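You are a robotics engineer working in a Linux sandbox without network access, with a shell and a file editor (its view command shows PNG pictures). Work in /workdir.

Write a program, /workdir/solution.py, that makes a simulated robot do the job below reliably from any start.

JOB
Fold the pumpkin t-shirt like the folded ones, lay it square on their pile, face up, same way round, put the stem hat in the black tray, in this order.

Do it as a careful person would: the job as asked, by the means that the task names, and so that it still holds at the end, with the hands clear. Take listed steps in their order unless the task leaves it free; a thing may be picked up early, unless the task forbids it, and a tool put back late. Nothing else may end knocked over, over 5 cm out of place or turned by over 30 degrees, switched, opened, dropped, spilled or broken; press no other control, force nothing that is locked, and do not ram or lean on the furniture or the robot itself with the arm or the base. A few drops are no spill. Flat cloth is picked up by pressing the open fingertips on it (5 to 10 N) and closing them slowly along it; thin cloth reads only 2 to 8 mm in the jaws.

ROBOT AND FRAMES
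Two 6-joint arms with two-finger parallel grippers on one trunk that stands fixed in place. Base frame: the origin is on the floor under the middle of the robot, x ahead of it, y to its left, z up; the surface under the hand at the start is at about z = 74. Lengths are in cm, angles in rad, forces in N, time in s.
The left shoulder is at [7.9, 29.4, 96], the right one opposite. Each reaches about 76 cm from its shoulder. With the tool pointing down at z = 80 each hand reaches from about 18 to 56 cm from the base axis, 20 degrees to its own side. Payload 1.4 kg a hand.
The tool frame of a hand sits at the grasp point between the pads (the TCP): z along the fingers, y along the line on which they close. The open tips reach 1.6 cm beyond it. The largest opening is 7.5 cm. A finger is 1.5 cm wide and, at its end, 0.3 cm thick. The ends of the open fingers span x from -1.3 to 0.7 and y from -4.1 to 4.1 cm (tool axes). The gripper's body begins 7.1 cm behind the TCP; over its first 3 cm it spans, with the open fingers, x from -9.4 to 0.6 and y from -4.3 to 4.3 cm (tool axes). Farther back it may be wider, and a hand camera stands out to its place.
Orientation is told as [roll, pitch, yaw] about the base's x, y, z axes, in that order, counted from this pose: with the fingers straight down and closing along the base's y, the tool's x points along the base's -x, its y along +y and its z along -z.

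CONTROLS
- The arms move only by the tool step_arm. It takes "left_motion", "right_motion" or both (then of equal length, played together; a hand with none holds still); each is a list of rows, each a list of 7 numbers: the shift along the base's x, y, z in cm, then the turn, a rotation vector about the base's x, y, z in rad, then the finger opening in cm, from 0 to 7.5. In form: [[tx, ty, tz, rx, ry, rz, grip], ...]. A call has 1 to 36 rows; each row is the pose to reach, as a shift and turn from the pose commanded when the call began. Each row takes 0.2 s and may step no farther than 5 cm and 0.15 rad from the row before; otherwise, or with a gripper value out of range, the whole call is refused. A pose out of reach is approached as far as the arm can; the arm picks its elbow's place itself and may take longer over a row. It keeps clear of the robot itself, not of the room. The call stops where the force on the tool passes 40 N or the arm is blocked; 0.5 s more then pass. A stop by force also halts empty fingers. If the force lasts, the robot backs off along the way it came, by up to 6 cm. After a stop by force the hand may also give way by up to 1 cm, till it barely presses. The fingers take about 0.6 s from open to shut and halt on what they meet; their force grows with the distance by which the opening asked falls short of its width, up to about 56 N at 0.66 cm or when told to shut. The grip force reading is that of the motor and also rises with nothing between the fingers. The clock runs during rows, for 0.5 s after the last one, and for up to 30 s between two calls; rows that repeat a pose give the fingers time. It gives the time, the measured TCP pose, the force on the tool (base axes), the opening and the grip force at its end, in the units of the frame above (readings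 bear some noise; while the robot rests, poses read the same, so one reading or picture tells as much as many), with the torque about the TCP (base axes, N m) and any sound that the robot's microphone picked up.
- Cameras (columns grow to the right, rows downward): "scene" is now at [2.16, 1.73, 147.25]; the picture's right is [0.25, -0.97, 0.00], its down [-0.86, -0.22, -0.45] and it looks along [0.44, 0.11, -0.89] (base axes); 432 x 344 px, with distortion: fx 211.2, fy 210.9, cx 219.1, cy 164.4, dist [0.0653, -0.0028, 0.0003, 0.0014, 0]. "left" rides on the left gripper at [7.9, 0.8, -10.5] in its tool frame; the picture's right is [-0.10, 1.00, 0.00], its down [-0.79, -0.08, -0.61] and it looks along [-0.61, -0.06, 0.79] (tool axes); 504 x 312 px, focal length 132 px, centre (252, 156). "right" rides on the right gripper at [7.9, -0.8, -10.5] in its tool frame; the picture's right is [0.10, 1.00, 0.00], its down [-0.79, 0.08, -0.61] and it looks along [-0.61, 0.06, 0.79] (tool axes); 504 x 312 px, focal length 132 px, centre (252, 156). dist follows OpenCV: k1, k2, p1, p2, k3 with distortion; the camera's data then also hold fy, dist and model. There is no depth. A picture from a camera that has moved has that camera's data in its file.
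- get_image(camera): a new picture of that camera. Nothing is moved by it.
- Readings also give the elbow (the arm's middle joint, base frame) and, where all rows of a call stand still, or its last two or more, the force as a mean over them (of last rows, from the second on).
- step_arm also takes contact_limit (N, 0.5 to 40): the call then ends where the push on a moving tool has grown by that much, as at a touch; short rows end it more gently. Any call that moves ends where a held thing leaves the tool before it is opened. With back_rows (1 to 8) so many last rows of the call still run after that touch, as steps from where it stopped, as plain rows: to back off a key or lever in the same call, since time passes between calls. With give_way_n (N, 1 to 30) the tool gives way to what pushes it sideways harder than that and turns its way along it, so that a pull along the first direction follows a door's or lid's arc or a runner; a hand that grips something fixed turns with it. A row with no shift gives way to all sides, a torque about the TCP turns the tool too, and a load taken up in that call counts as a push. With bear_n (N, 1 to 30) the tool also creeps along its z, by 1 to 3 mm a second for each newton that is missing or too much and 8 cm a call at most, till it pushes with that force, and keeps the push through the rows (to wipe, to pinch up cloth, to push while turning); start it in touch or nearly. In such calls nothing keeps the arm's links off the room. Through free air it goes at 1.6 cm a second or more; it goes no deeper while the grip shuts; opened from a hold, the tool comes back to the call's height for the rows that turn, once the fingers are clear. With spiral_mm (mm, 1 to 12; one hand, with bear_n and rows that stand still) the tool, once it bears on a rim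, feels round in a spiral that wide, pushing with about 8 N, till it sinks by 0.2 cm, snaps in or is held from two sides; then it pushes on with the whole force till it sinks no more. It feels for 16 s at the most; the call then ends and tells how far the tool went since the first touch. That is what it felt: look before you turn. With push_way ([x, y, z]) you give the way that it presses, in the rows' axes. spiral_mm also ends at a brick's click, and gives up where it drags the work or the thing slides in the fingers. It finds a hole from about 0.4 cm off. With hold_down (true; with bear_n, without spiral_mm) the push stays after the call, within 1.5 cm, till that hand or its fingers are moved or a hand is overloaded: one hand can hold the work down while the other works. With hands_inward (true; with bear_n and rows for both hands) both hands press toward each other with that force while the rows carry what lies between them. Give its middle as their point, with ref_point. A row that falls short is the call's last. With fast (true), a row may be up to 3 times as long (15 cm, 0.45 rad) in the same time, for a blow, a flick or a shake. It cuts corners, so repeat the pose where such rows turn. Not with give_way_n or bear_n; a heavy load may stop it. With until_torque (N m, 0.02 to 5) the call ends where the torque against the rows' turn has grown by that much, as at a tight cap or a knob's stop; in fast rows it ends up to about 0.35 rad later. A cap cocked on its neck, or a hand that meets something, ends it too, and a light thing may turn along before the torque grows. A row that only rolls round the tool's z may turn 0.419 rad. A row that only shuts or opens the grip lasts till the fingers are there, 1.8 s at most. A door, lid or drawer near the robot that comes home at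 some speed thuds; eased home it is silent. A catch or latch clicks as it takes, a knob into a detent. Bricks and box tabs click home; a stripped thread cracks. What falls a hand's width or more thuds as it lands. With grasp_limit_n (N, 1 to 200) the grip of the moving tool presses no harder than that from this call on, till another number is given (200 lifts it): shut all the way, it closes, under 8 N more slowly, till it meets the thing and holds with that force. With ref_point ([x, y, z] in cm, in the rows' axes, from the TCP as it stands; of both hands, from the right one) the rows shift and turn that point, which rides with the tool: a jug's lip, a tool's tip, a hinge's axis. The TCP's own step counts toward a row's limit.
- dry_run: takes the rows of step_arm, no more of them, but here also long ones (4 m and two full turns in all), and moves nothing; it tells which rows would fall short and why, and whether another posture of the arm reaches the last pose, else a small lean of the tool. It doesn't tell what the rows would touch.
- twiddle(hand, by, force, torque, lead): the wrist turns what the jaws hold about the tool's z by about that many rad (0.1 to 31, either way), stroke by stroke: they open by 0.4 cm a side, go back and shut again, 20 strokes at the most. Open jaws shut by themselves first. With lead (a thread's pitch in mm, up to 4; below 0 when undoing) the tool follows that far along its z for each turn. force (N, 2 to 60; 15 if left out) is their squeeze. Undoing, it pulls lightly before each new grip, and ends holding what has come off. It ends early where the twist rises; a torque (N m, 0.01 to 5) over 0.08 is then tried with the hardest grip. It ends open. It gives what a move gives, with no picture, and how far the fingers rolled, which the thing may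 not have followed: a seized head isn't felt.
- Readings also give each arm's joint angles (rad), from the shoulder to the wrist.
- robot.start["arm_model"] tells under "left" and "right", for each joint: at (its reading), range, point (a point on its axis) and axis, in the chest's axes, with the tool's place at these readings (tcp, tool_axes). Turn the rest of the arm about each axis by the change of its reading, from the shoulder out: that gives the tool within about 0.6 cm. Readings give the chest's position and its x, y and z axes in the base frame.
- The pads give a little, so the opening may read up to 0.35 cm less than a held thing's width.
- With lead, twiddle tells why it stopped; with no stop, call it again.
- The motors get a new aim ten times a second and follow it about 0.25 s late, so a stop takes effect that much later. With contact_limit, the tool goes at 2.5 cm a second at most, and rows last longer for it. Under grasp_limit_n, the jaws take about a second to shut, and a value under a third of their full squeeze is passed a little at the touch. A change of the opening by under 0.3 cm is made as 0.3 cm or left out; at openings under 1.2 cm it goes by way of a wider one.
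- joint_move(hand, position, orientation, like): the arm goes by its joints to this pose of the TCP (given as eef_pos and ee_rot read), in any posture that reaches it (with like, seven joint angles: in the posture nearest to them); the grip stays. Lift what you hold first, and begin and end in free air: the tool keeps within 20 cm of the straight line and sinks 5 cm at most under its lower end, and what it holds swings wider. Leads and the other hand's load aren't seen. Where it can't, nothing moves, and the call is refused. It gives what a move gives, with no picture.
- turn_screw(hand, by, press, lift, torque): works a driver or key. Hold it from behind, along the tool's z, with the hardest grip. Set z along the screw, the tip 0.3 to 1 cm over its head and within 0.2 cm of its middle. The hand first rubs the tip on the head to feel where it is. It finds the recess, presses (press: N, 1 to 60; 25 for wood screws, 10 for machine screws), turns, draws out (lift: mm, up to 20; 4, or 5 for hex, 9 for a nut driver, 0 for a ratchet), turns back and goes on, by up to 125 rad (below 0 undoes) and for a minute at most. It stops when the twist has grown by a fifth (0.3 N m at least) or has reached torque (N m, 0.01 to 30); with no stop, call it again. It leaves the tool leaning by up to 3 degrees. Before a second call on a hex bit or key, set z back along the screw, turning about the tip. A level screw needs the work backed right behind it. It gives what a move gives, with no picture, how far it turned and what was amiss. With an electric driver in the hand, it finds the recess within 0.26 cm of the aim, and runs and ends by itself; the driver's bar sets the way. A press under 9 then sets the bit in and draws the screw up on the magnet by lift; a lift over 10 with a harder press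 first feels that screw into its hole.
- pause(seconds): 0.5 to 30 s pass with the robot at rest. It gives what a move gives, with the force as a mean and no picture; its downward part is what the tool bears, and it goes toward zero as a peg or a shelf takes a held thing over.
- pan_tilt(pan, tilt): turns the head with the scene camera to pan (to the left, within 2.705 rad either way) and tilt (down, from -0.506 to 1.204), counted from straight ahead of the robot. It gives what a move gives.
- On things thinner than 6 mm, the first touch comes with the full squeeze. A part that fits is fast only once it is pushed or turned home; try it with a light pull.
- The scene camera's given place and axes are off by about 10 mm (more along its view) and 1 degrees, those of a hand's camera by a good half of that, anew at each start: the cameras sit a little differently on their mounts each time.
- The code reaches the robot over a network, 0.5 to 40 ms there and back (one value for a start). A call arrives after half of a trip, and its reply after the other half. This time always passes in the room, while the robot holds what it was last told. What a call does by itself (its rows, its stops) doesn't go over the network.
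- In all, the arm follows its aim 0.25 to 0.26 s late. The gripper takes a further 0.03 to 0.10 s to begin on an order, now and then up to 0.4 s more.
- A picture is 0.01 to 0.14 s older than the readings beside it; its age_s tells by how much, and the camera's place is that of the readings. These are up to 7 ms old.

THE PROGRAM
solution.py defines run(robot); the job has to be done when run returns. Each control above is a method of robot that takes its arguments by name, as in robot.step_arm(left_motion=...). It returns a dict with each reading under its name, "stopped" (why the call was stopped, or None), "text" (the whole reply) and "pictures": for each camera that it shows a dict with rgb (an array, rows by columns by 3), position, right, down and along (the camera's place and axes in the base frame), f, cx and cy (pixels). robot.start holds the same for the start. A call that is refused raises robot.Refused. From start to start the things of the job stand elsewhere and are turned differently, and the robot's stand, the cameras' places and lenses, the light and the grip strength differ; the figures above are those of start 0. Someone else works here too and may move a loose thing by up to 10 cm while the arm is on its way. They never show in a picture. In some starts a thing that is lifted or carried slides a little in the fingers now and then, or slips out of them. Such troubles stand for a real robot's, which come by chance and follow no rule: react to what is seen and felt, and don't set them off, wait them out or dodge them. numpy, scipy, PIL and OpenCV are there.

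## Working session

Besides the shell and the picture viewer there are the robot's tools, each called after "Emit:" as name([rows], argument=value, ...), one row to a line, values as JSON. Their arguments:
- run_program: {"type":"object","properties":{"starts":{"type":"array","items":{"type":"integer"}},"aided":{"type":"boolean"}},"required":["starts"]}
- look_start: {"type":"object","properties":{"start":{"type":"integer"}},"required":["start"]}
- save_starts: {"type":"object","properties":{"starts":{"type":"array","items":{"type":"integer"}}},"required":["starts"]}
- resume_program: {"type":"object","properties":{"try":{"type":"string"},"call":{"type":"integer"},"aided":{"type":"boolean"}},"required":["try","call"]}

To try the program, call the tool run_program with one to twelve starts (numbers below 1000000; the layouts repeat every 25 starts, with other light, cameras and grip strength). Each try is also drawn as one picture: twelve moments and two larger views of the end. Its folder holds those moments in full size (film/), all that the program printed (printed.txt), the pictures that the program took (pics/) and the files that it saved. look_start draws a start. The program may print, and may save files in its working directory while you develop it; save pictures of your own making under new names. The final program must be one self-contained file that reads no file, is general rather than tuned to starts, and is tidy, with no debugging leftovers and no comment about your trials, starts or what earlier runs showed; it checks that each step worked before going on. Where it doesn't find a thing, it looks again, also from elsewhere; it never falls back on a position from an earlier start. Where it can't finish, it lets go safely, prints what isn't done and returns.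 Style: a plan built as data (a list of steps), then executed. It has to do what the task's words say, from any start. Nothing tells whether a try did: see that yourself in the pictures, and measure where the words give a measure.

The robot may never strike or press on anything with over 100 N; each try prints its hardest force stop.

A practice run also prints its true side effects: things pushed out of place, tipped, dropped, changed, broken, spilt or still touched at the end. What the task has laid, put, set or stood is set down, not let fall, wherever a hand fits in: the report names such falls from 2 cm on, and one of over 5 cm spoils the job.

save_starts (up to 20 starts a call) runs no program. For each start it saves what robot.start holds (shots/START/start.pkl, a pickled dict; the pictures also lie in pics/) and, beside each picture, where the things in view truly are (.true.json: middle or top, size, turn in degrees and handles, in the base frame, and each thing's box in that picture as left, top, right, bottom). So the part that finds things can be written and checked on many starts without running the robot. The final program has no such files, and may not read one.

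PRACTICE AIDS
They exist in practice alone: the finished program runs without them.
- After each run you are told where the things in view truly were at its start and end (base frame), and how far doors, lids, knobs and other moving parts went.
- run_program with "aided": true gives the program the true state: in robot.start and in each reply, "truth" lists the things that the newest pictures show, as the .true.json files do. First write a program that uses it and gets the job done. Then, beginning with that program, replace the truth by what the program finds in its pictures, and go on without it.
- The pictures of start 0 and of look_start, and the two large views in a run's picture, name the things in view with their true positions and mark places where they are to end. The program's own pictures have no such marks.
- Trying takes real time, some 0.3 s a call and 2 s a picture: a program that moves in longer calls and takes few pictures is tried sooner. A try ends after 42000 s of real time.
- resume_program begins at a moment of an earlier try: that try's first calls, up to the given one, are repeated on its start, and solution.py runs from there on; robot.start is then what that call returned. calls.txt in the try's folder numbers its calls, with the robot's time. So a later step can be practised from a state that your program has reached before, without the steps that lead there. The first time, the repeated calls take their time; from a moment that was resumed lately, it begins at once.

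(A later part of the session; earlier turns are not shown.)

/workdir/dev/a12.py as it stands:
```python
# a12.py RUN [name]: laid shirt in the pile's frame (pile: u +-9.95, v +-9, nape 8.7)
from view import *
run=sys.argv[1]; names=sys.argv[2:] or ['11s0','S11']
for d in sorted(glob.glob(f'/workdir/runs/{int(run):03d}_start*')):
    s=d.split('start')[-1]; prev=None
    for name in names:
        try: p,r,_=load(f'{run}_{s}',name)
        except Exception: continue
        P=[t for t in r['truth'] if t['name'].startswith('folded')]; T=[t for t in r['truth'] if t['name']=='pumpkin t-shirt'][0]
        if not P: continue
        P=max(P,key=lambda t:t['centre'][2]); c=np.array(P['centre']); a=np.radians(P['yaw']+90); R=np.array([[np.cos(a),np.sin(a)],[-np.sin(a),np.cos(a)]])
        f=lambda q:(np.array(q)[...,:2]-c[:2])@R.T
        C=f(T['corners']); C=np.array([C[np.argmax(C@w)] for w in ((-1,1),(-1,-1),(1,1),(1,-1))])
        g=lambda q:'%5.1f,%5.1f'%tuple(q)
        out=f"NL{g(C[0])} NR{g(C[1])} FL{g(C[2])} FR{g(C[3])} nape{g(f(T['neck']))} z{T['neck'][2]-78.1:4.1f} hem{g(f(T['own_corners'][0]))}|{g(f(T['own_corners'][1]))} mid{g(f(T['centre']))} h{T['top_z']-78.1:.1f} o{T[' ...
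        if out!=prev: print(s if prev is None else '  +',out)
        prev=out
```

Emit:
run_program(starts=[150,151,152,153,154,155,156,157,158,159,160,161], aided=true)

```text
start 150: the program ran to its end; ended at 234 s after 183 calls; force stops 0; side effects: none; picture: runs/028_start150/film.png
truly, at the start (base frame, cm): pumpkin t-shirt middle [39.7, 18.5, 74.2], its own corners (two of the hem, then the upper outer ends) [[19.2, 3.4, 74.2], [19.2, 33.6, 74.3], [49.8, 41.5, 74.3], [49.8, -4.5, 74.3]], the middle of its top edge [57.7, 18.5, 74.2], 100% lying open; stem hat middle [62.2, -5.8, 76.3], turned 137.0 degrees; tray top [47.7, -21.5, 74.4], turned -90.0 degrees; folded pumpkin t-shirt middle [28.5, -16.6, 77.0], turned -89.0 degrees; folded pumpkin t-shirt middle [29.2, -17.2, 75.0], turned -91.0 degrees; black tray middle [47.7, -21.5, 74.9], turned -90.0 degrees; blue plug middle [40.2, 49.6, 74.7], turned 90.0 degrees
truly, at the end (base frame, cm): pumpkin t-shirt middle [27.8, -16.6, 79.3], its own corners (two of the hem, then the upper outer ends) [[35.7, -9.8, 78.8], [36.3, -21.2, 78.9], [30.9, -13.9, 79.1], [27.1, -19.1, 78.6]], the middle of its top edge [37.4, -15.7, 78.9], 27% lying open; stem hat middle [48.1, -21.2, 76.7], turned 162.0 degrees; tray top [47.7, -21.5, 74.4], turned -90.0 degrees; blue plug middle [40.2, 49.6, 74.7], turned 90.0 degrees; yellow plug middle [44.2, 56.6, 74.7], turned 90.0 degrees; red plug middle [48.2, 49.3, 74.7], turned 90.0 degrees; folded pumpkin t-shirt middle [28.5, -16.6, 77.0], turned -89.0 degrees; folded pumpkin t-shirt middle [29.2, -17.2, 75.0], turned -91.0 degrees; black tray middle [47.7, -21.5, 74.9], turned -90.0 degrees; black lead middle [35.5, 84.6, 74.6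]; red tie bar middle [55.7, -63.8, 75.2], turned 0.0 degrees

start 151: the program ran to its end; ended at 374 s after 267 calls; force stops 0; side effects: none; picture: runs/028_start151/film.png
truly, at the start (base frame, cm): pumpkin t-shirt middle [41.1, 25.0, 74.2], its own corners (two of the hem, then the upper outer ends) [[20.3, 10.3, 74.2], [20.8, 40.4, 74.3], [51.5, 47.9, 74.3], [50.8, 1.8, 74.3]], the middle of its top edge [59.1, 24.7, 74.2], 100% lying open; stem hat middle [57.7, 2.3, 76.3], turned -64.0 degrees; tray top [47.7, -16.5, 74.4], turned -90.0 degrees; folded pumpkin t-shirt middle [28.0, -11.1, 77.0], turned -90.0 degrees; folded pumpkin t-shirt middle [28.6, -11.7, 75.0], turned -93.0 degrees; black tray middle [47.7, -16.5, 74.9], turned -90.0 degrees
truly, at the end (base frame, cm): pumpkin t-shirt middle [26.9, -10.5, 79.3], its own corners (two of the hem, then the upper outer ends) [[34.5, -7.1, 79.2], [34.4, -17.0, 78.6], [28.0, -6.9, 79.1], [29.1, -12.8, 78.6]], the middle of its top edge [36.6, -10.6, 78.2], 28% lying open; stem hat middle [58.5, 2.0, 76.3], turned -63.0 degrees; tray top [47.7, -16.5, 74.4], turned -90.0 degrees; blue plug middle [40.2, 54.6, 74.7], turned 90.0 degrees; yellow plug middle [44.2, 61.6, 74.7], turned 90.0 degrees; red plug middle [48.2, 54.3, 74.7], turned 90.0 degrees; black plug middle [36.2, 75.3, 74.7], turned 90.0 degrees; folded pumpkin t-shirt middle [28.0, -11.1, 77.0], turned -90.0 degrees; folded pumpkin t-shirt middle [28.6, -11.7, 75.0], turned -93.0 degrees; red tie bar middle [55.7, -58.8, 75.2], turned 0.0 degrees
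Trouble in 'put the hat in the tray': the fingers missed the hat
Trouble in 'put the hat in the tray': the fingers missed the hat
Trouble in 'put the hat in the tray': the fingers missed the hat
Trouble in 'put the hat in the tray': the fingers missed the hat
Trouble in 'put the hat in the tray': the fingers missed the hat
Trouble in 'put the hat in the tray': the fingers missed the hat
Not done: put the hat in the tray

start 152: the program ran to its end; ended at 224 s after 184 calls; force stops 0; side effects: none; picture: runs/028_start152/film.png
truly, at the start (base frame, cm): pumpkin t-shirt middle [38.0, 15.1, 74.2], its own corners (two of the hem, then the upper outer ends) [[18.2, -0.8, 74.2], [16.8, 29.3, 74.3], [47.1, 38.6, 74.3], [49.1, -7.4, 74.3]], the middle of its top edge [56.0, 15.9, 74.2], 100% lying open; stem hat middle [56.0, -11.6, 76.3], turned -92.0 degrees; tray top [47.7, -26.5, 74.4], turned -90.0 degrees; folded pumpkin t-shirt middle [28.5, -21.6, 77.0], turned -89.0 degrees; folded pumpkin t-shirt middle [29.2, -22.2, 75.0], turned -91.0 degrees; black tray middle [47.7, -26.5, 74.9], turned -90.0 degrees; blue plug middle [40.2, 44.6, 74.7], turned 90.0 degrees; red plug middle [48.2, 44.3, 74.7], turned 90.0 degrees
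truly, at the end (base frame, cm): pumpkin t-shirt middle [28.5, -21.6, 79.4], its own corners (two of the hem, then the upper outer ends) [[37.6, -16.8, 79.2], [36.6, -24.1, 78.8], [31.3, -16.9, 79.4], [30.1, -26.3, 79.2]], the middle of its top edge [37.7, -21.8, 79.8], 27% lying open; stem hat middle [48.3, -26.6, 76.7], turned -108.0 degrees; tray top [47.7, -26.5, 74.4], turned -90.0 degrees; blue plug middle [40.2, 44.6, 74.7], turned 90.0 degrees; folded pumpkin t-shirt middle [28.5, -21.6, 77.0], turned -89.0 degrees; black plug middle [36.2, 65.3, 74.7], turned 90.0 degrees; folded pumpkin t-shirt middle [29.2, -22.2, 75.0], turned -91.0 degrees; yellow plug middle [44.2, 51.6, 74.7], turned 90.0 degrees; red plug middle [48.2, 44.3, 74.7], turned 90.0 degrees; black tray middle [47.7, -26.5, 74.9], turned -90.0 degrees

start 153: the program ran to its end; ended at 208 s after 171 calls; force stops 0; side effects: none; picture: runs/028_start153/film.png
truly, at the start (base frame, cm): pumpkin t-shirt middle [43.6, 9.3, 74.2], its own corners (two of the hem, then the upper outer ends) [[23.3, -6.0, 74.2], [22.9, 24.1, 74.3], [53.4, 32.4, 74.3], [54.0, -13.6, 74.3]], the middle of its top edge [61.6, 9.5, 74.2], 100% lying open; stem hat middle [60.7, -19.6, 76.3], turned -112.0 degrees; tray top [52.7, -31.5, 74.4], turned -90.0 degrees; folded pumpkin t-shirt middle [33.3, -25.8, 77.0], turned -90.0 degrees; folded pumpkin t-shirt middle [33.9, -26.4, 75.0], turned -92.0 degrees; black tray middle [52.7, -31.5, 74.9], turned -90.0 degrees; blue plug middle [45.2, 39.6, 74.7], turned 90.0 degrees; red plug middle [53.2, 39.3, 74.7], turned 90.0 degrees
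truly, at the end (base frame, cm): pumpkin t-shirt middle [33.3, -25.8, 79.2], its own corners (two of the hem, then the upper outer ends) [[41.1, -20.0, 79.9], [41.6, -32.5, 78.7], [34.6, -22.1, 79.4], [35.8, -27.5, 78.6]], the middle of its top edge [42.9, -25.5, 78.8], 30% lying open; stem hat middle [54.2, -31.0, 76.7], turned -130.0 degrees; tray top [52.7, -31.5, 74.4], turned -90.0 degrees; folded pumpkin t-shirt middle [33.3, -25.8, 77.0], turned -90.0 degrees; folded pumpkin t-shirt middle [33.9, -26.4, 75.0], turned -92.0 degrees; black plug middle [41.2, 60.3, 74.7], turned 90.0 degrees; blue plug middle [45.2, 39.6, 74.7], turned 90.0 degrees; yellow plug middle [49.2, 46.6, 74.7], turned 90.0 degrees; red plug middle [53.2, 39.3, 74.7], turned 90.0 degrees; black tray middle [52.7, -31.5, 74.9], turned -90.0 degrees

start 154: the program ran to its end; ended at 387 s after 272 calls; force stops 0; side effects: none; picture: runs/028_start154/film.png
truly, at the start (base frame, cm): pumpkin t-shirt middle [40.0, 9.7, 74.2], its own corners (two of the hem, then the upper outer ends) [[19.6, -5.5, 74.2], [19.4, 24.6, 74.2], [49.9, 32.8, 74.3], [50.2, -13.2, 74.3]], the middle of its top edge [58.0, 9.8, 74.2], 100% lying open; stem hat middle [55.1, -15.7, 76.3], turned -140.0 degrees; tray top [47.7, -31.5, 74.4], turned -90.0 degrees; folded pumpkin t-shirt middle [28.1, -23.9, 77.0], turned -92.0 degrees; folded pumpkin t-shirt middle [28.7, -24.6, 75.0], turned -94.0 degrees; black tray middle [47.7, -31.5, 74.9], turned -90.0 degrees; blue plug middle [40.2, 39.6, 74.7], turned 90.0 degrees
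truly, at the end (base frame, cm): pumpkin t-shirt middle [27.7, -23.7, 79.3], its own corners (two of the hem, then the upper outer ends) [[37.1, -19.1, 79.5], [34.4, -26.2, 78.6], [31.4, -19.7, 79.5], [30.0, -29.0, 79.0]], the middle of its top edge [36.9, -24.2, 78.8], 27% lying open; stem hat middle [55.7, -16.2, 76.3], turned -139.0 degrees; tray top [47.7, -31.5, 74.4], turned -90.0 degrees; black plug middle [36.2, 60.3, 74.7], turned 90.0 degrees; folded pumpkin t-shirt middle [28.2, -23.9, 77.0], turned -93.0 degrees; blue plug middle [40.2, 39.6, 74.7], turned 90.0 degrees; yellow plug middle [44.2, 46.6, 74.7], turned 90.0 degrees; folded pumpkin t-shirt middle [28.7, -24.6, 75.0], turned -95.0 degrees; black lead middle [35.5, 74.6, 74.6]; red plug middle [48.2, 39.3, 74.7], turned 90.0 degrees; black tray middle [47.7, -31.5, 74.9], turned -90.0 degrees
Trouble in 'put the hat in the tray': the fingers missed the hat
Trouble in 'put the hat in the tray': the fingers missed the hat
Trouble in 'put the hat in the tray': the fingers missed the hat
Trouble in 'put the hat in the tray': the fingers missed the hat
Trouble in 'put the hat in the tray': the fingers missed the hat
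Trouble in 'put the hat in the tray': the fingers missed the hat
Not done: put the hat in the tray

start 155: the program ran to its end; ended at 218 s after 171 calls; force stops 0; side effects: none; picture: runs/028_start155/film.png
truly, at the start (base frame, cm): pumpkin t-shirt middle [38.0, 20.1, 74.2], its own corners (two of the hem, then the upper outer ends) [[18.2, 4.1, 74.2], [16.8, 34.2, 74.2], [46.9, 43.6, 74.3], [49.2, -2.4, 74.3]], the middle of its top edge [56.0, 21.0, 74.2], 100% lying open; stem hat middle [52.9, -11.2, 76.3], turned -96.0 degrees; tray top [47.7, -21.5, 74.4], turned -90.0 degrees; red tie bar middle [55.7, -63.8, 75.2], turned 0.0 degrees; blue eye lever middle [56.5, -68.5, 75.3], turned 0.0 degrees; blue eye lever middle [56.5, -73.5, 75.3], turned 0.0 degrees; folded pumpkin t-shirt middle [27.6, -14.7, 77.0], turned -89.0 degrees; black tray middle [47.7, -21.5, 74.9], turned -90.0 degrees; eyeball middle [65.7, -65.8, 75.7], turned -125.0 degrees; folded pumpkin t-shirt middle [28.3, -15.4, 75.0], turned -92.0 degrees; eyeball middle [65.7, -73.0, 75.7], turned -65.0 degrees; blue plug middle [40.2, 49.6, 74.7], turned 90.0 degrees
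truly, at the end (base frame, cm): pumpkin t-shirt middle [28.5, -14.8, 79.3], its own corners (two of the hem, then the upper outer ends) [[35.8, -6.5, 78.4], [37.4, -18.2, 78.6], [29.2, -10.4, 79.3], [31.6, -18.4, 79.0]], the middle of its top edge [37.0, -14.8, 78.7], 27% lying open; stem hat middle [48.4, -21.2, 76.7], turned -106.0 degrees; tray top [47.7, -21.5, 74.4], turned -90.0 degrees; blue plug middle [40.2, 49.6, 74.7], turned 90.0 degrees; yellow plug middle [44.2, 56.6, 74.7], turned 90.0 degrees; red plug middle [48.2, 49.3, 74.7], turned 90.0 degrees; folded pumpkin t-shirt middle [27.6, -14.7, 77.0], turned -89.0 degrees; folded pumpkin t-shirt middle [28.3, -15.4, 75.0], turned -92.0 degrees; black tray middle [47.7, -21.5, 74.9], turned -90.0 degrees; black lead middle [35.5, 84.6, 74.6]; red tie bar middle [55.7, -63.8, 75.2], turned 0.0 degrees

start 156: the program ran to its end; ended at 176 s after 134 calls; force stops 0; side effects: none; picture: runs/028_start156/film.png
truly, at the start (base frame, cm): pumpkin t-shirt middle [42.7, 19.8, 74.2], its own corners (two of the hem, then the upper outer ends) [[21.7, 5.3, 74.2], [22.6, 35.4, 74.3], [53.5, 42.5, 74.3], [52.1, -3.5, 74.3]], the middle of its top edge [60.7, 19.3, 74.2], 100% lying open; stem hat middle [58.6, -9.2, 76.3], turned -106.0 degrees; tray top [52.7, -21.5, 74.4], turned -90.0 degrees; folded pumpkin t-shirt middle [33.1, -16.1, 77.0], turned -88.0 degrees; folded pumpkin t-shirt middle [33.8, -16.7, 75.0], turned -90.0 degrees; black tray middle [52.7, -21.5, 74.9], turned -90.0 degrees; blue plug middle [45.2, 49.6, 74.7], turned 90.0 degrees; red plug middle [53.2, 49.3, 74.7], turned 90.0 degrees
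truly, at the end (base frame, cm): pumpkin t-shirt middle [42.8, 16.8, 75.3], its own corners (two of the hem, then the upper outer ends) [[34.3, 18.0, 75.6], [39.4, 7.6, 75.5], [44.0, 17.2, 75.5], [38.8, 14.3, 74.5]], the middle of its top edge [35.1, 8.2, 74.2], 31% lying open; stem hat middle [58.6, -9.2, 76.3], turned -106.0 degrees; tray top [52.7, -21.5, 74.4], turned -90.0 degrees; blue plug middle [45.2, 49.6, 74.7], turned 90.0 degrees; yellow plug middle [49.2, 56.6, 74.7], turned 90.0 degrees; folded pumpkin t-shirt middle [33.1, -16.1, 77.0], turned -88.0 degrees; red plug middle [53.2, 49.3, 74.7], turned 90.0 degrees; folded pumpkin t-shirt middle [33.8, -16.7, 75.0], turned -90.0 degrees; black tray middle [52.7, -21.5, 74.9], turned -90.0 degrees
Not done: turn the folded shirt round; measure the pile; take the folded shirt by its open end; lay it on the pile; set it square on the pile; put the hat in the tray

start 157: the program ran to its end; ended at 274 s after 212 calls; force stops 0; side effects: none; picture: runs/028_start157/film.png
truly, at the start (base frame, cm): pumpkin t-shirt middle [39.7, 23.5, 74.2], its own corners (two of the hem, then the upper outer ends) [[19.2, 8.4, 74.2], [19.2, 38.6, 74.3], [49.8, 46.5, 74.3], [49.8, 0.5, 74.3]], the middle of its top edge [57.7, 23.5, 74.2], 100% lying open; stem hat middle [52.7, -5.8, 76.3], turned -72.0 degrees; tray top [47.7, -16.5, 74.4], turned -90.0 degrees; folded pumpkin t-shirt middle [28.2, -11.6, 77.0], turned -87.0 degrees; folded pumpkin t-shirt middle [28.9, -12.2, 75.0], turned -89.0 degrees; red tie bar middle [55.7, -58.8, 75.2], turned 0.0 degrees; blue plug middle [40.2, 54.6, 74.7], turned 90.0 degrees; black tray middle [47.7, -16.5, 74.9], turned -90.0 degrees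; blue eye lever middle [56.5, -63.5, 75.3], turned 0.0 degrees; red plug middle [48.2, 54.3, 74.7], turned 90.0 degrees
truly, at the end (base frame, cm): pumpkin t-shirt middle [27.3, -11.3, 79.3], its own corners (two of the hem, then the upper outer ends) [[35.6, -5.8, 78.8], [33.0, -17.1, 78.8], [29.7, -8.9, 79.0], [30.4, -14.2, 78.6]], the middle of its top edge [37.4, -11.5, 78.2], 30% lying open; stem hat middle [48.1, -16.0, 76.7], turned -85.0 degrees; tray top [47.7, -16.5, 74.4], turned -90.0 degrees; blue plug middle [40.2, 54.6, 74.7], turned 90.0 degrees; yellow plug middle [44.2, 61.6, 74.7], turned 90.0 degrees; red plug middle [48.2, 54.3, 74.7], turned 90.0 degrees; black plug middle [36.2, 75.3, 74.7], turned 90.0 degrees; folded pumpkin t-shirt middle [28.2, -11.6, 77.0], turned -87.0 degrees; folded pumpkin t-shirt middle [28.9, -12.2, 75.0], turned -89.0 degrees; red tie bar middle [55.7, -58.8, 75.2], turned 0.0 degrees; black tray middle [47.7, -16.5, 74.9], turned -90.0 degrees; blue eye lever middle [56.5, -63.5, 75.3], turned 0.0 degrees

start 158: the program ran to its end; ended at 261 s after 204 calls; force stops 0; side effects: none; picture: runs/028_start158/film.png
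truly, at the start (base frame, cm): pumpkin t-shirt middle [44.3, 14.6, 74.2], its own corners (two of the hem, then the upper outer ends) [[24.4, -1.3, 74.2], [23.2, 28.8, 74.3], [53.5, 38.0, 74.3], [55.3, -8.0, 74.3]], the middle of its top edge [62.3, 15.3, 74.2], 100% lying open; stem hat middle [60.3, -15.6, 76.3], turned 111.0 degrees; tray top [52.7, -26.5, 74.4], turned -90.0 degrees; folded pumpkin t-shirt middle [33.4, -19.4, 77.0], turned -85.0 degrees; folded pumpkin t-shirt middle [34.1, -19.8, 75.0], turned -87.0 degrees; black tray middle [52.7, -26.5, 74.9], turned -90.0 degrees; blue plug middle [45.2, 44.6, 74.7], turned 90.0 degrees
truly, at the end (base frame, cm): pumpkin t-shirt middle [33.0, -19.3, 79.2], its own corners (two of the hem, then the upper outer ends) [[40.3, -11.6, 78.8], [39.5, -22.9, 78.6], [36.0, -14.6, 79.0], [35.2, -22.0, 78.8]], the middle of its top edge [42.2, -19.3, 79.4], 30% lying open; stem hat middle [53.2, -28.2, 76.7], turned 104.0 degrees; tray top [52.7, -26.5, 74.4], turned -90.0 degrees; blue plug middle [45.2, 44.6, 74.7], turned 90.0 degrees; black plug middle [41.2, 65.3, 74.7], turned 90.0 degrees; folded pumpkin t-shirt middle [33.4, -19.4, 77.0], turned -85.0 degrees; yellow plug middle [49.2, 51.6, 74.7], turned 90.0 degrees; folded pumpkin t-shirt middle [34.1, -19.8, 75.0], turned -87.0 degrees; red plug middle [53.2, 44.3, 74.7], turned 90.0 degrees; black tray middle [52.7, -26.5, 74.9], turned -90.0 degrees
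Trouble in 'put the hat in the tray': stopped in row 1 (right hand): the held thing left the tool; the commanded pose is now the measured one

start 159: the program ran to its end; ended at 189 s after 161 calls; force stops 0; side effects: none; picture: runs/028_start159/film.png
truly, at the start (base frame, cm): pumpkin t-shirt middle [37.7, 25.2, 74.2], its own corners (two of the hem, then the upper outer ends) [[17.7, 9.5, 74.2], [16.7, 39.6, 74.2], [47.0, 48.6, 74.3], [48.5, 2.5, 74.3]], the middle of its top edge [55.7, 25.8, 74.2], 100% lying open; stem hat middle [55.5, 1.6, 76.3], turned 169.0 degrees; tray top [47.7, -16.5, 74.4], turned -90.0 degrees; folded pumpkin t-shirt middle [28.2, -9.8, 77.0], turned -89.0 degrees; folded pumpkin t-shirt middle [28.8, -10.5, 75.0], turned -92.0 degrees; black tray middle [47.7, -16.5, 74.9], turned -90.0 degrees; blue plug middle [40.2, 54.6, 74.7], turned 90.0 degrees; red plug middle [48.2, 54.3, 74.7], turned 90.0 degrees; yellow plug middle [44.2, 61.6, 74.7], turned 90.0 degrees
truly, at the end (base frame, cm): pumpkin t-shirt middle [27.8, -9.9, 79.6], its own corners (two of the hem, then the upper outer ends) [[36.4, -5.1, 81.2], [32.9, -15.5, 78.9], [30.1, -5.0, 80.3], [28.4, -13.5, 78.6]], the middle of its top edge [36.5, -8.2, 80.2], 26% lying open; stem hat middle [49.3, -15.1, 76.7], turned 166.0 degrees; tray top [47.7, -16.5, 74.4], turned -90.0 degrees; blue plug middle [40.2, 54.6, 74.7], turned 90.0 degrees; yellow plug middle [44.2, 61.6, 74.7], turned 90.0 degrees; red plug middle [48.2, 54.3, 74.7], turned 90.0 degrees; black plug middle [36.2, 75.3, 74.7], turned 90.0 degrees; folded pumpkin t-shirt middle [28.2, -9.8, 77.0], turned -89.0 degrees; folded pumpkin t-shirt middle [28.8, -10.5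, 75.0], turned -92.0 degrees; red tie bar middle [55.7, -58.8, 75.2], turned 0.0 degrees; black tray middle [47.7, -16.5, 74.9], turned -90.0 degrees; blue eye lever middle [56.5, -63.5, 75.3], turned 0.0 degrees

start 160: the program ran to its end; ended at 251 s after 194 calls; force stops 0; side effects: none; picture: runs/028_start160/film.png
truly, at the start (base frame, cm): pumpkin t-shirt middle [47.3, 14.7, 74.2], its own corners (two of the hem, then the upper outer ends) [[26.2, 0.4, 74.2], [27.4, 30.5, 74.2], [58.2, 37.3, 74.3], [56.5, -8.7, 74.3]], the middle of its top edge [65.3, 14.0, 74.2], 100% lying open; stem hat middle [56.9, -14.4, 76.3], turned -6.0 degrees; tray top [52.7, -26.5, 74.4], turned -90.0 degrees; folded pumpkin t-shirt middle [32.7, -19.5, 77.0], turned -89.0 degrees; folded pumpkin t-shirt middle [33.4, -20.2, 75.0], turned -92.0 degrees; black tray middle [52.7, -26.5, 74.9], turned -90.0 degrees; blue plug middle [45.2, 44.6, 74.7], turned 90.0 degrees
truly, at the end (base frame, cm): pumpkin t-shirt middle [32.4, -18.3, 79.4], its own corners (two of the hem, then the upper outer ends) [[40.3, -13.6, 78.7], [39.8, -21.7, 78.7], [35.4, -16.2, 79.2], [31.2, -16.5, 78.7]], the middle of its top edge [42.0, -19.7, 78.7], 27% lying open; stem hat middle [53.8, -26.6, 76.7], turned -175.0 degrees; tray top [52.7, -26.5, 74.4], turned -90.0 degrees; blue plug middle [45.2, 44.6, 74.7], turned 90.0 degrees; black plug middle [41.2, 65.3, 74.7], turned 90.0 degrees; folded pumpkin t-shirt middle [32.7, -19.6, 77.0], turned -89.0 degrees; yellow plug middle [49.2, 51.6, 74.7], turned 90.0 degrees; folded pumpkin t-shirt middle [33.3, -20.2, 75.0], turned -92.0 degrees; red plug middle [53.2, 44.3, 74.7], turned 90.0 degrees; black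 lead middle [40.5, 79.6, 74.6]; black tray middle [52.7, -26.5, 74.9], turned -90.0 degrees
Trouble in 'put the hat in the tray': the fingers missed the hat
Trouble in 'put the hat in the tray': stopped in row 3 (right hand): the held thing left the tool; the commanded pose is now the measured one

start 161: the program ran to its end; ended at 209 s after 175 calls; force stops 0; side effects: none; picture: runs/028_start161/film.png
truly, at the start (base frame, cm): pumpkin t-shirt middle [40.7, 10.6, 74.2], its own corners (two of the hem, then the upper outer ends) [[20.2, -4.5, 74.2], [20.1, 25.6, 74.2], [50.7, 33.7, 74.3], [50.9, -12.4, 74.3]], the middle of its top edge [58.7, 10.7, 74.2], 100% lying open; stem hat middle [63.7, -19.2, 76.3], turned 158.0 degrees; tray top [52.7, -31.5, 74.4], turned -90.0 degrees; folded pumpkin t-shirt middle [32.9, -23.2, 77.0], turned -85.0 degrees; folded pumpkin t-shirt middle [33.6, -23.7, 75.0], turned -88.0 degrees; black tray middle [52.7, -31.5, 74.9], turned -90.0 degrees; blue plug middle [45.2, 39.6, 74.7], turned 90.0 degrees
truly, at the end (base frame, cm): pumpkin t-shirt middle [32.9, -22.4, 79.2], its own corners (two of the hem, then the upper outer ends) [[40.3, -17.3, 78.9], [41.1, -26.6, 78.6], [35.7, -18.0, 79.7], [34.8, -25.7, 79.5]], the middle of its top edge [43.3, -23.0, 78.4], 30% lying open; stem hat middle [53.7, -31.4, 76.7], turned -176.0 degrees; tray top [52.7, -31.5, 74.4], turned -90.0 degrees; folded pumpkin t-shirt middle [32.9, -23.2, 77.0], turned -85.0 degrees; black plug middle [41.2, 60.3, 74.7], turned 90.0 degrees; folded pumpkin t-shirt middle [33.6, -23.7, 75.0], turned -88.0 degrees; blue plug middle [45.2, 39.6, 74.7], turned 90.0 degrees; yellow plug middle [49.2, 46.6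, 74.7], turned 90.0 degrees; red plug middle [53.2, 39.3, 74.7], turned 90.0 degrees; black tray middle [52.7, -31.5, 74.9], turned -90.0 degrees; black lead middle [40.5, 74.6, 74.6]
```

```bash
cd /workdir/dev; K=12 python3 fin.py 4 28/150-161; python3 a12.py 28
```

```text
150 NL -8.1,  9.6 NR -8.6, -8.8 FL  7.6,  9.9 FR  8.3, -7.7 nape  8.7,  1.8 z 0.7 hem  7.2,  6.7|  7.6, -3.9 mid -0.7,  0.6 h3.8 o0.27
  + NL -8.0,  9.2 NR -8.7, -9.2 FL  7.7, 10.0 FR  8.4, -8.5 nape  8.9,  0.7 z 0.8 hem  7.3,  6.7|  7.7, -4.7 mid -0.7,  0.0 h3.7 o0.27
151 NL -6.2, 11.3 NR -7.8, -7.0 FL 10.0, 11.3 FR  8.6, -7.5 nape 10.7,  2.6 z-0.2 hem  8.1,  5.8|  8.1, -4.3 mid  0.6,  2.2 h4.1 o0.28
  + NL -7.7, 10.0 NR -9.8, -8.4 FL  7.7,  8.8 FR  7.1, -8.9 nape  8.6,  0.5 z 0.1 hem  6.5,  4.0|  6.4, -5.9 mid -1.1,  0.6 h4.0 o0.28
152 NL -7.8,  7.8 NR -5.9, -9.0 FL 10.1,  8.8 FR 10.3, -6.8 nape  9.9,  1.2 z 1.9 hem  9.3,  4.8|  8.8, -2.1 mid  0.7,  0.2 h3.6 o0.26
  + NL -7.9,  8.0 NR -7.3, -8.8 FL 10.1,  8.7 FR  8.3, -8.3 nape  9.2, -0.4 z 1.7 hem  9.2,  4.6|  8.1, -2.6 mid  0.0,  0.0 h3.4 o0.27
153 NL -7.8, 10.0 NR -8.0, -9.6 FL  8.8,  8.2 FR  9.2, -9.0 nape  9.6,  0.3 z 0.7 hem  7.8,  5.8|  8.3, -6.7 mid  0.0,  0.0 h4.3 o0.3
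154 NL -7.9,  8.9 NR -7.5, -7.1 FL  9.2,  9.7 FR  9.3, -6.9 nape  9.4,  1.6 z 0.3 hem  9.0,  5.8|  6.9, -1.5 mid  0.1,  0.9 h3.6 o0.26
  + NL -8.1,  8.5 NR -8.6, -7.5 FL  9.0,  9.2 FR  8.1, -8.5 nape  8.7,  0.2 z 0.7 hem  8.6,  5.3|  6.3, -2.0 mid -0.5,  0.2 h3.7 o0.27
155 NL -6.7,  7.1 NR -5.0, -8.9 FL 10.5,  9.4 FR 12.0, -5.7 nape 11.7,  1.2 z 0.2 hem  8.3,  7.9| 10.0, -3.7 mid  2.1,  0.1 h4.2 o0.27
  + NL -7.4,  7.1 NR -6.1, -9.0 FL  8.5, 10.0 FR 11.6, -5.9 nape  9.4, -0.3 z 0.6 hem  8.3,  8.1|  9.7, -3.7 mid  0.9, -0.1 h4.6 o0.27
157 NL -6.3, 11.5 NR -7.0, -6.6 FL 10.9, 10.3 FR 11.4, -6.7 nape 11.5,  2.0 z-1.7 hem  9.3,  7.1|  7.7, -3.5 mid  1.7,  2.2 h3.0 o0.3
  + NL -8.2, 10.2 NR -9.5, -7.5 FL  8.2,  9.3 FR  7.9, -9.2 nape  9.2, -0.4 z 0.1 hem  7.7,  5.4|  4.5, -5.7 mid -0.9,  0.3 h3.5 o0.3
158 NL -8.6,  9.4 NR -7.5, -8.9 FL  9.0,  9.3 FR  9.2, -8.4 nape  8.8, -0.7 z 1.3 hem  7.6,  7.2|  5.8, -4.0 mid -0.4,  0.1 h3.7 o0.3
159 NL -7.7,  8.5 NR -8.0, -8.5 FL  9.2,  8.3 FR  8.2, -7.4 nape  8.3,  1.5 z 2.1 hem  8.3,  4.6|  4.6, -5.8 mid -0.4, -0.1 h4.4 o0.26
160 NL -8.1,  9.6 NR -8.2, -6.7 FL 10.3,  7.8 FR  8.8, -7.6 nape 10.1, -0.2 z 0.3 hem  7.8,  6.0|  7.3, -2.0 mid  0.2,  1.5 h3.6 o0.27
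  + NL -8.2,  9.5 NR -8.5, -6.7 FL  8.4,  8.5 FR  8.5, -7.7 nape  9.3, -0.3 z 0.6 hem  7.7,  5.9|  7.1, -2.2 mid -0.3,  1.3 h3.8 o0.27
161 NL -8.2,  9.6 NR -8.8, -7.8 FL  9.4,  8.6 FR  9.0, -8.5 nape 10.4, -0.7 z 0.3 hem  7.9,  5.2|  7.9, -4.1 mid  0.1,  0.8 h3.2 o0.3
```

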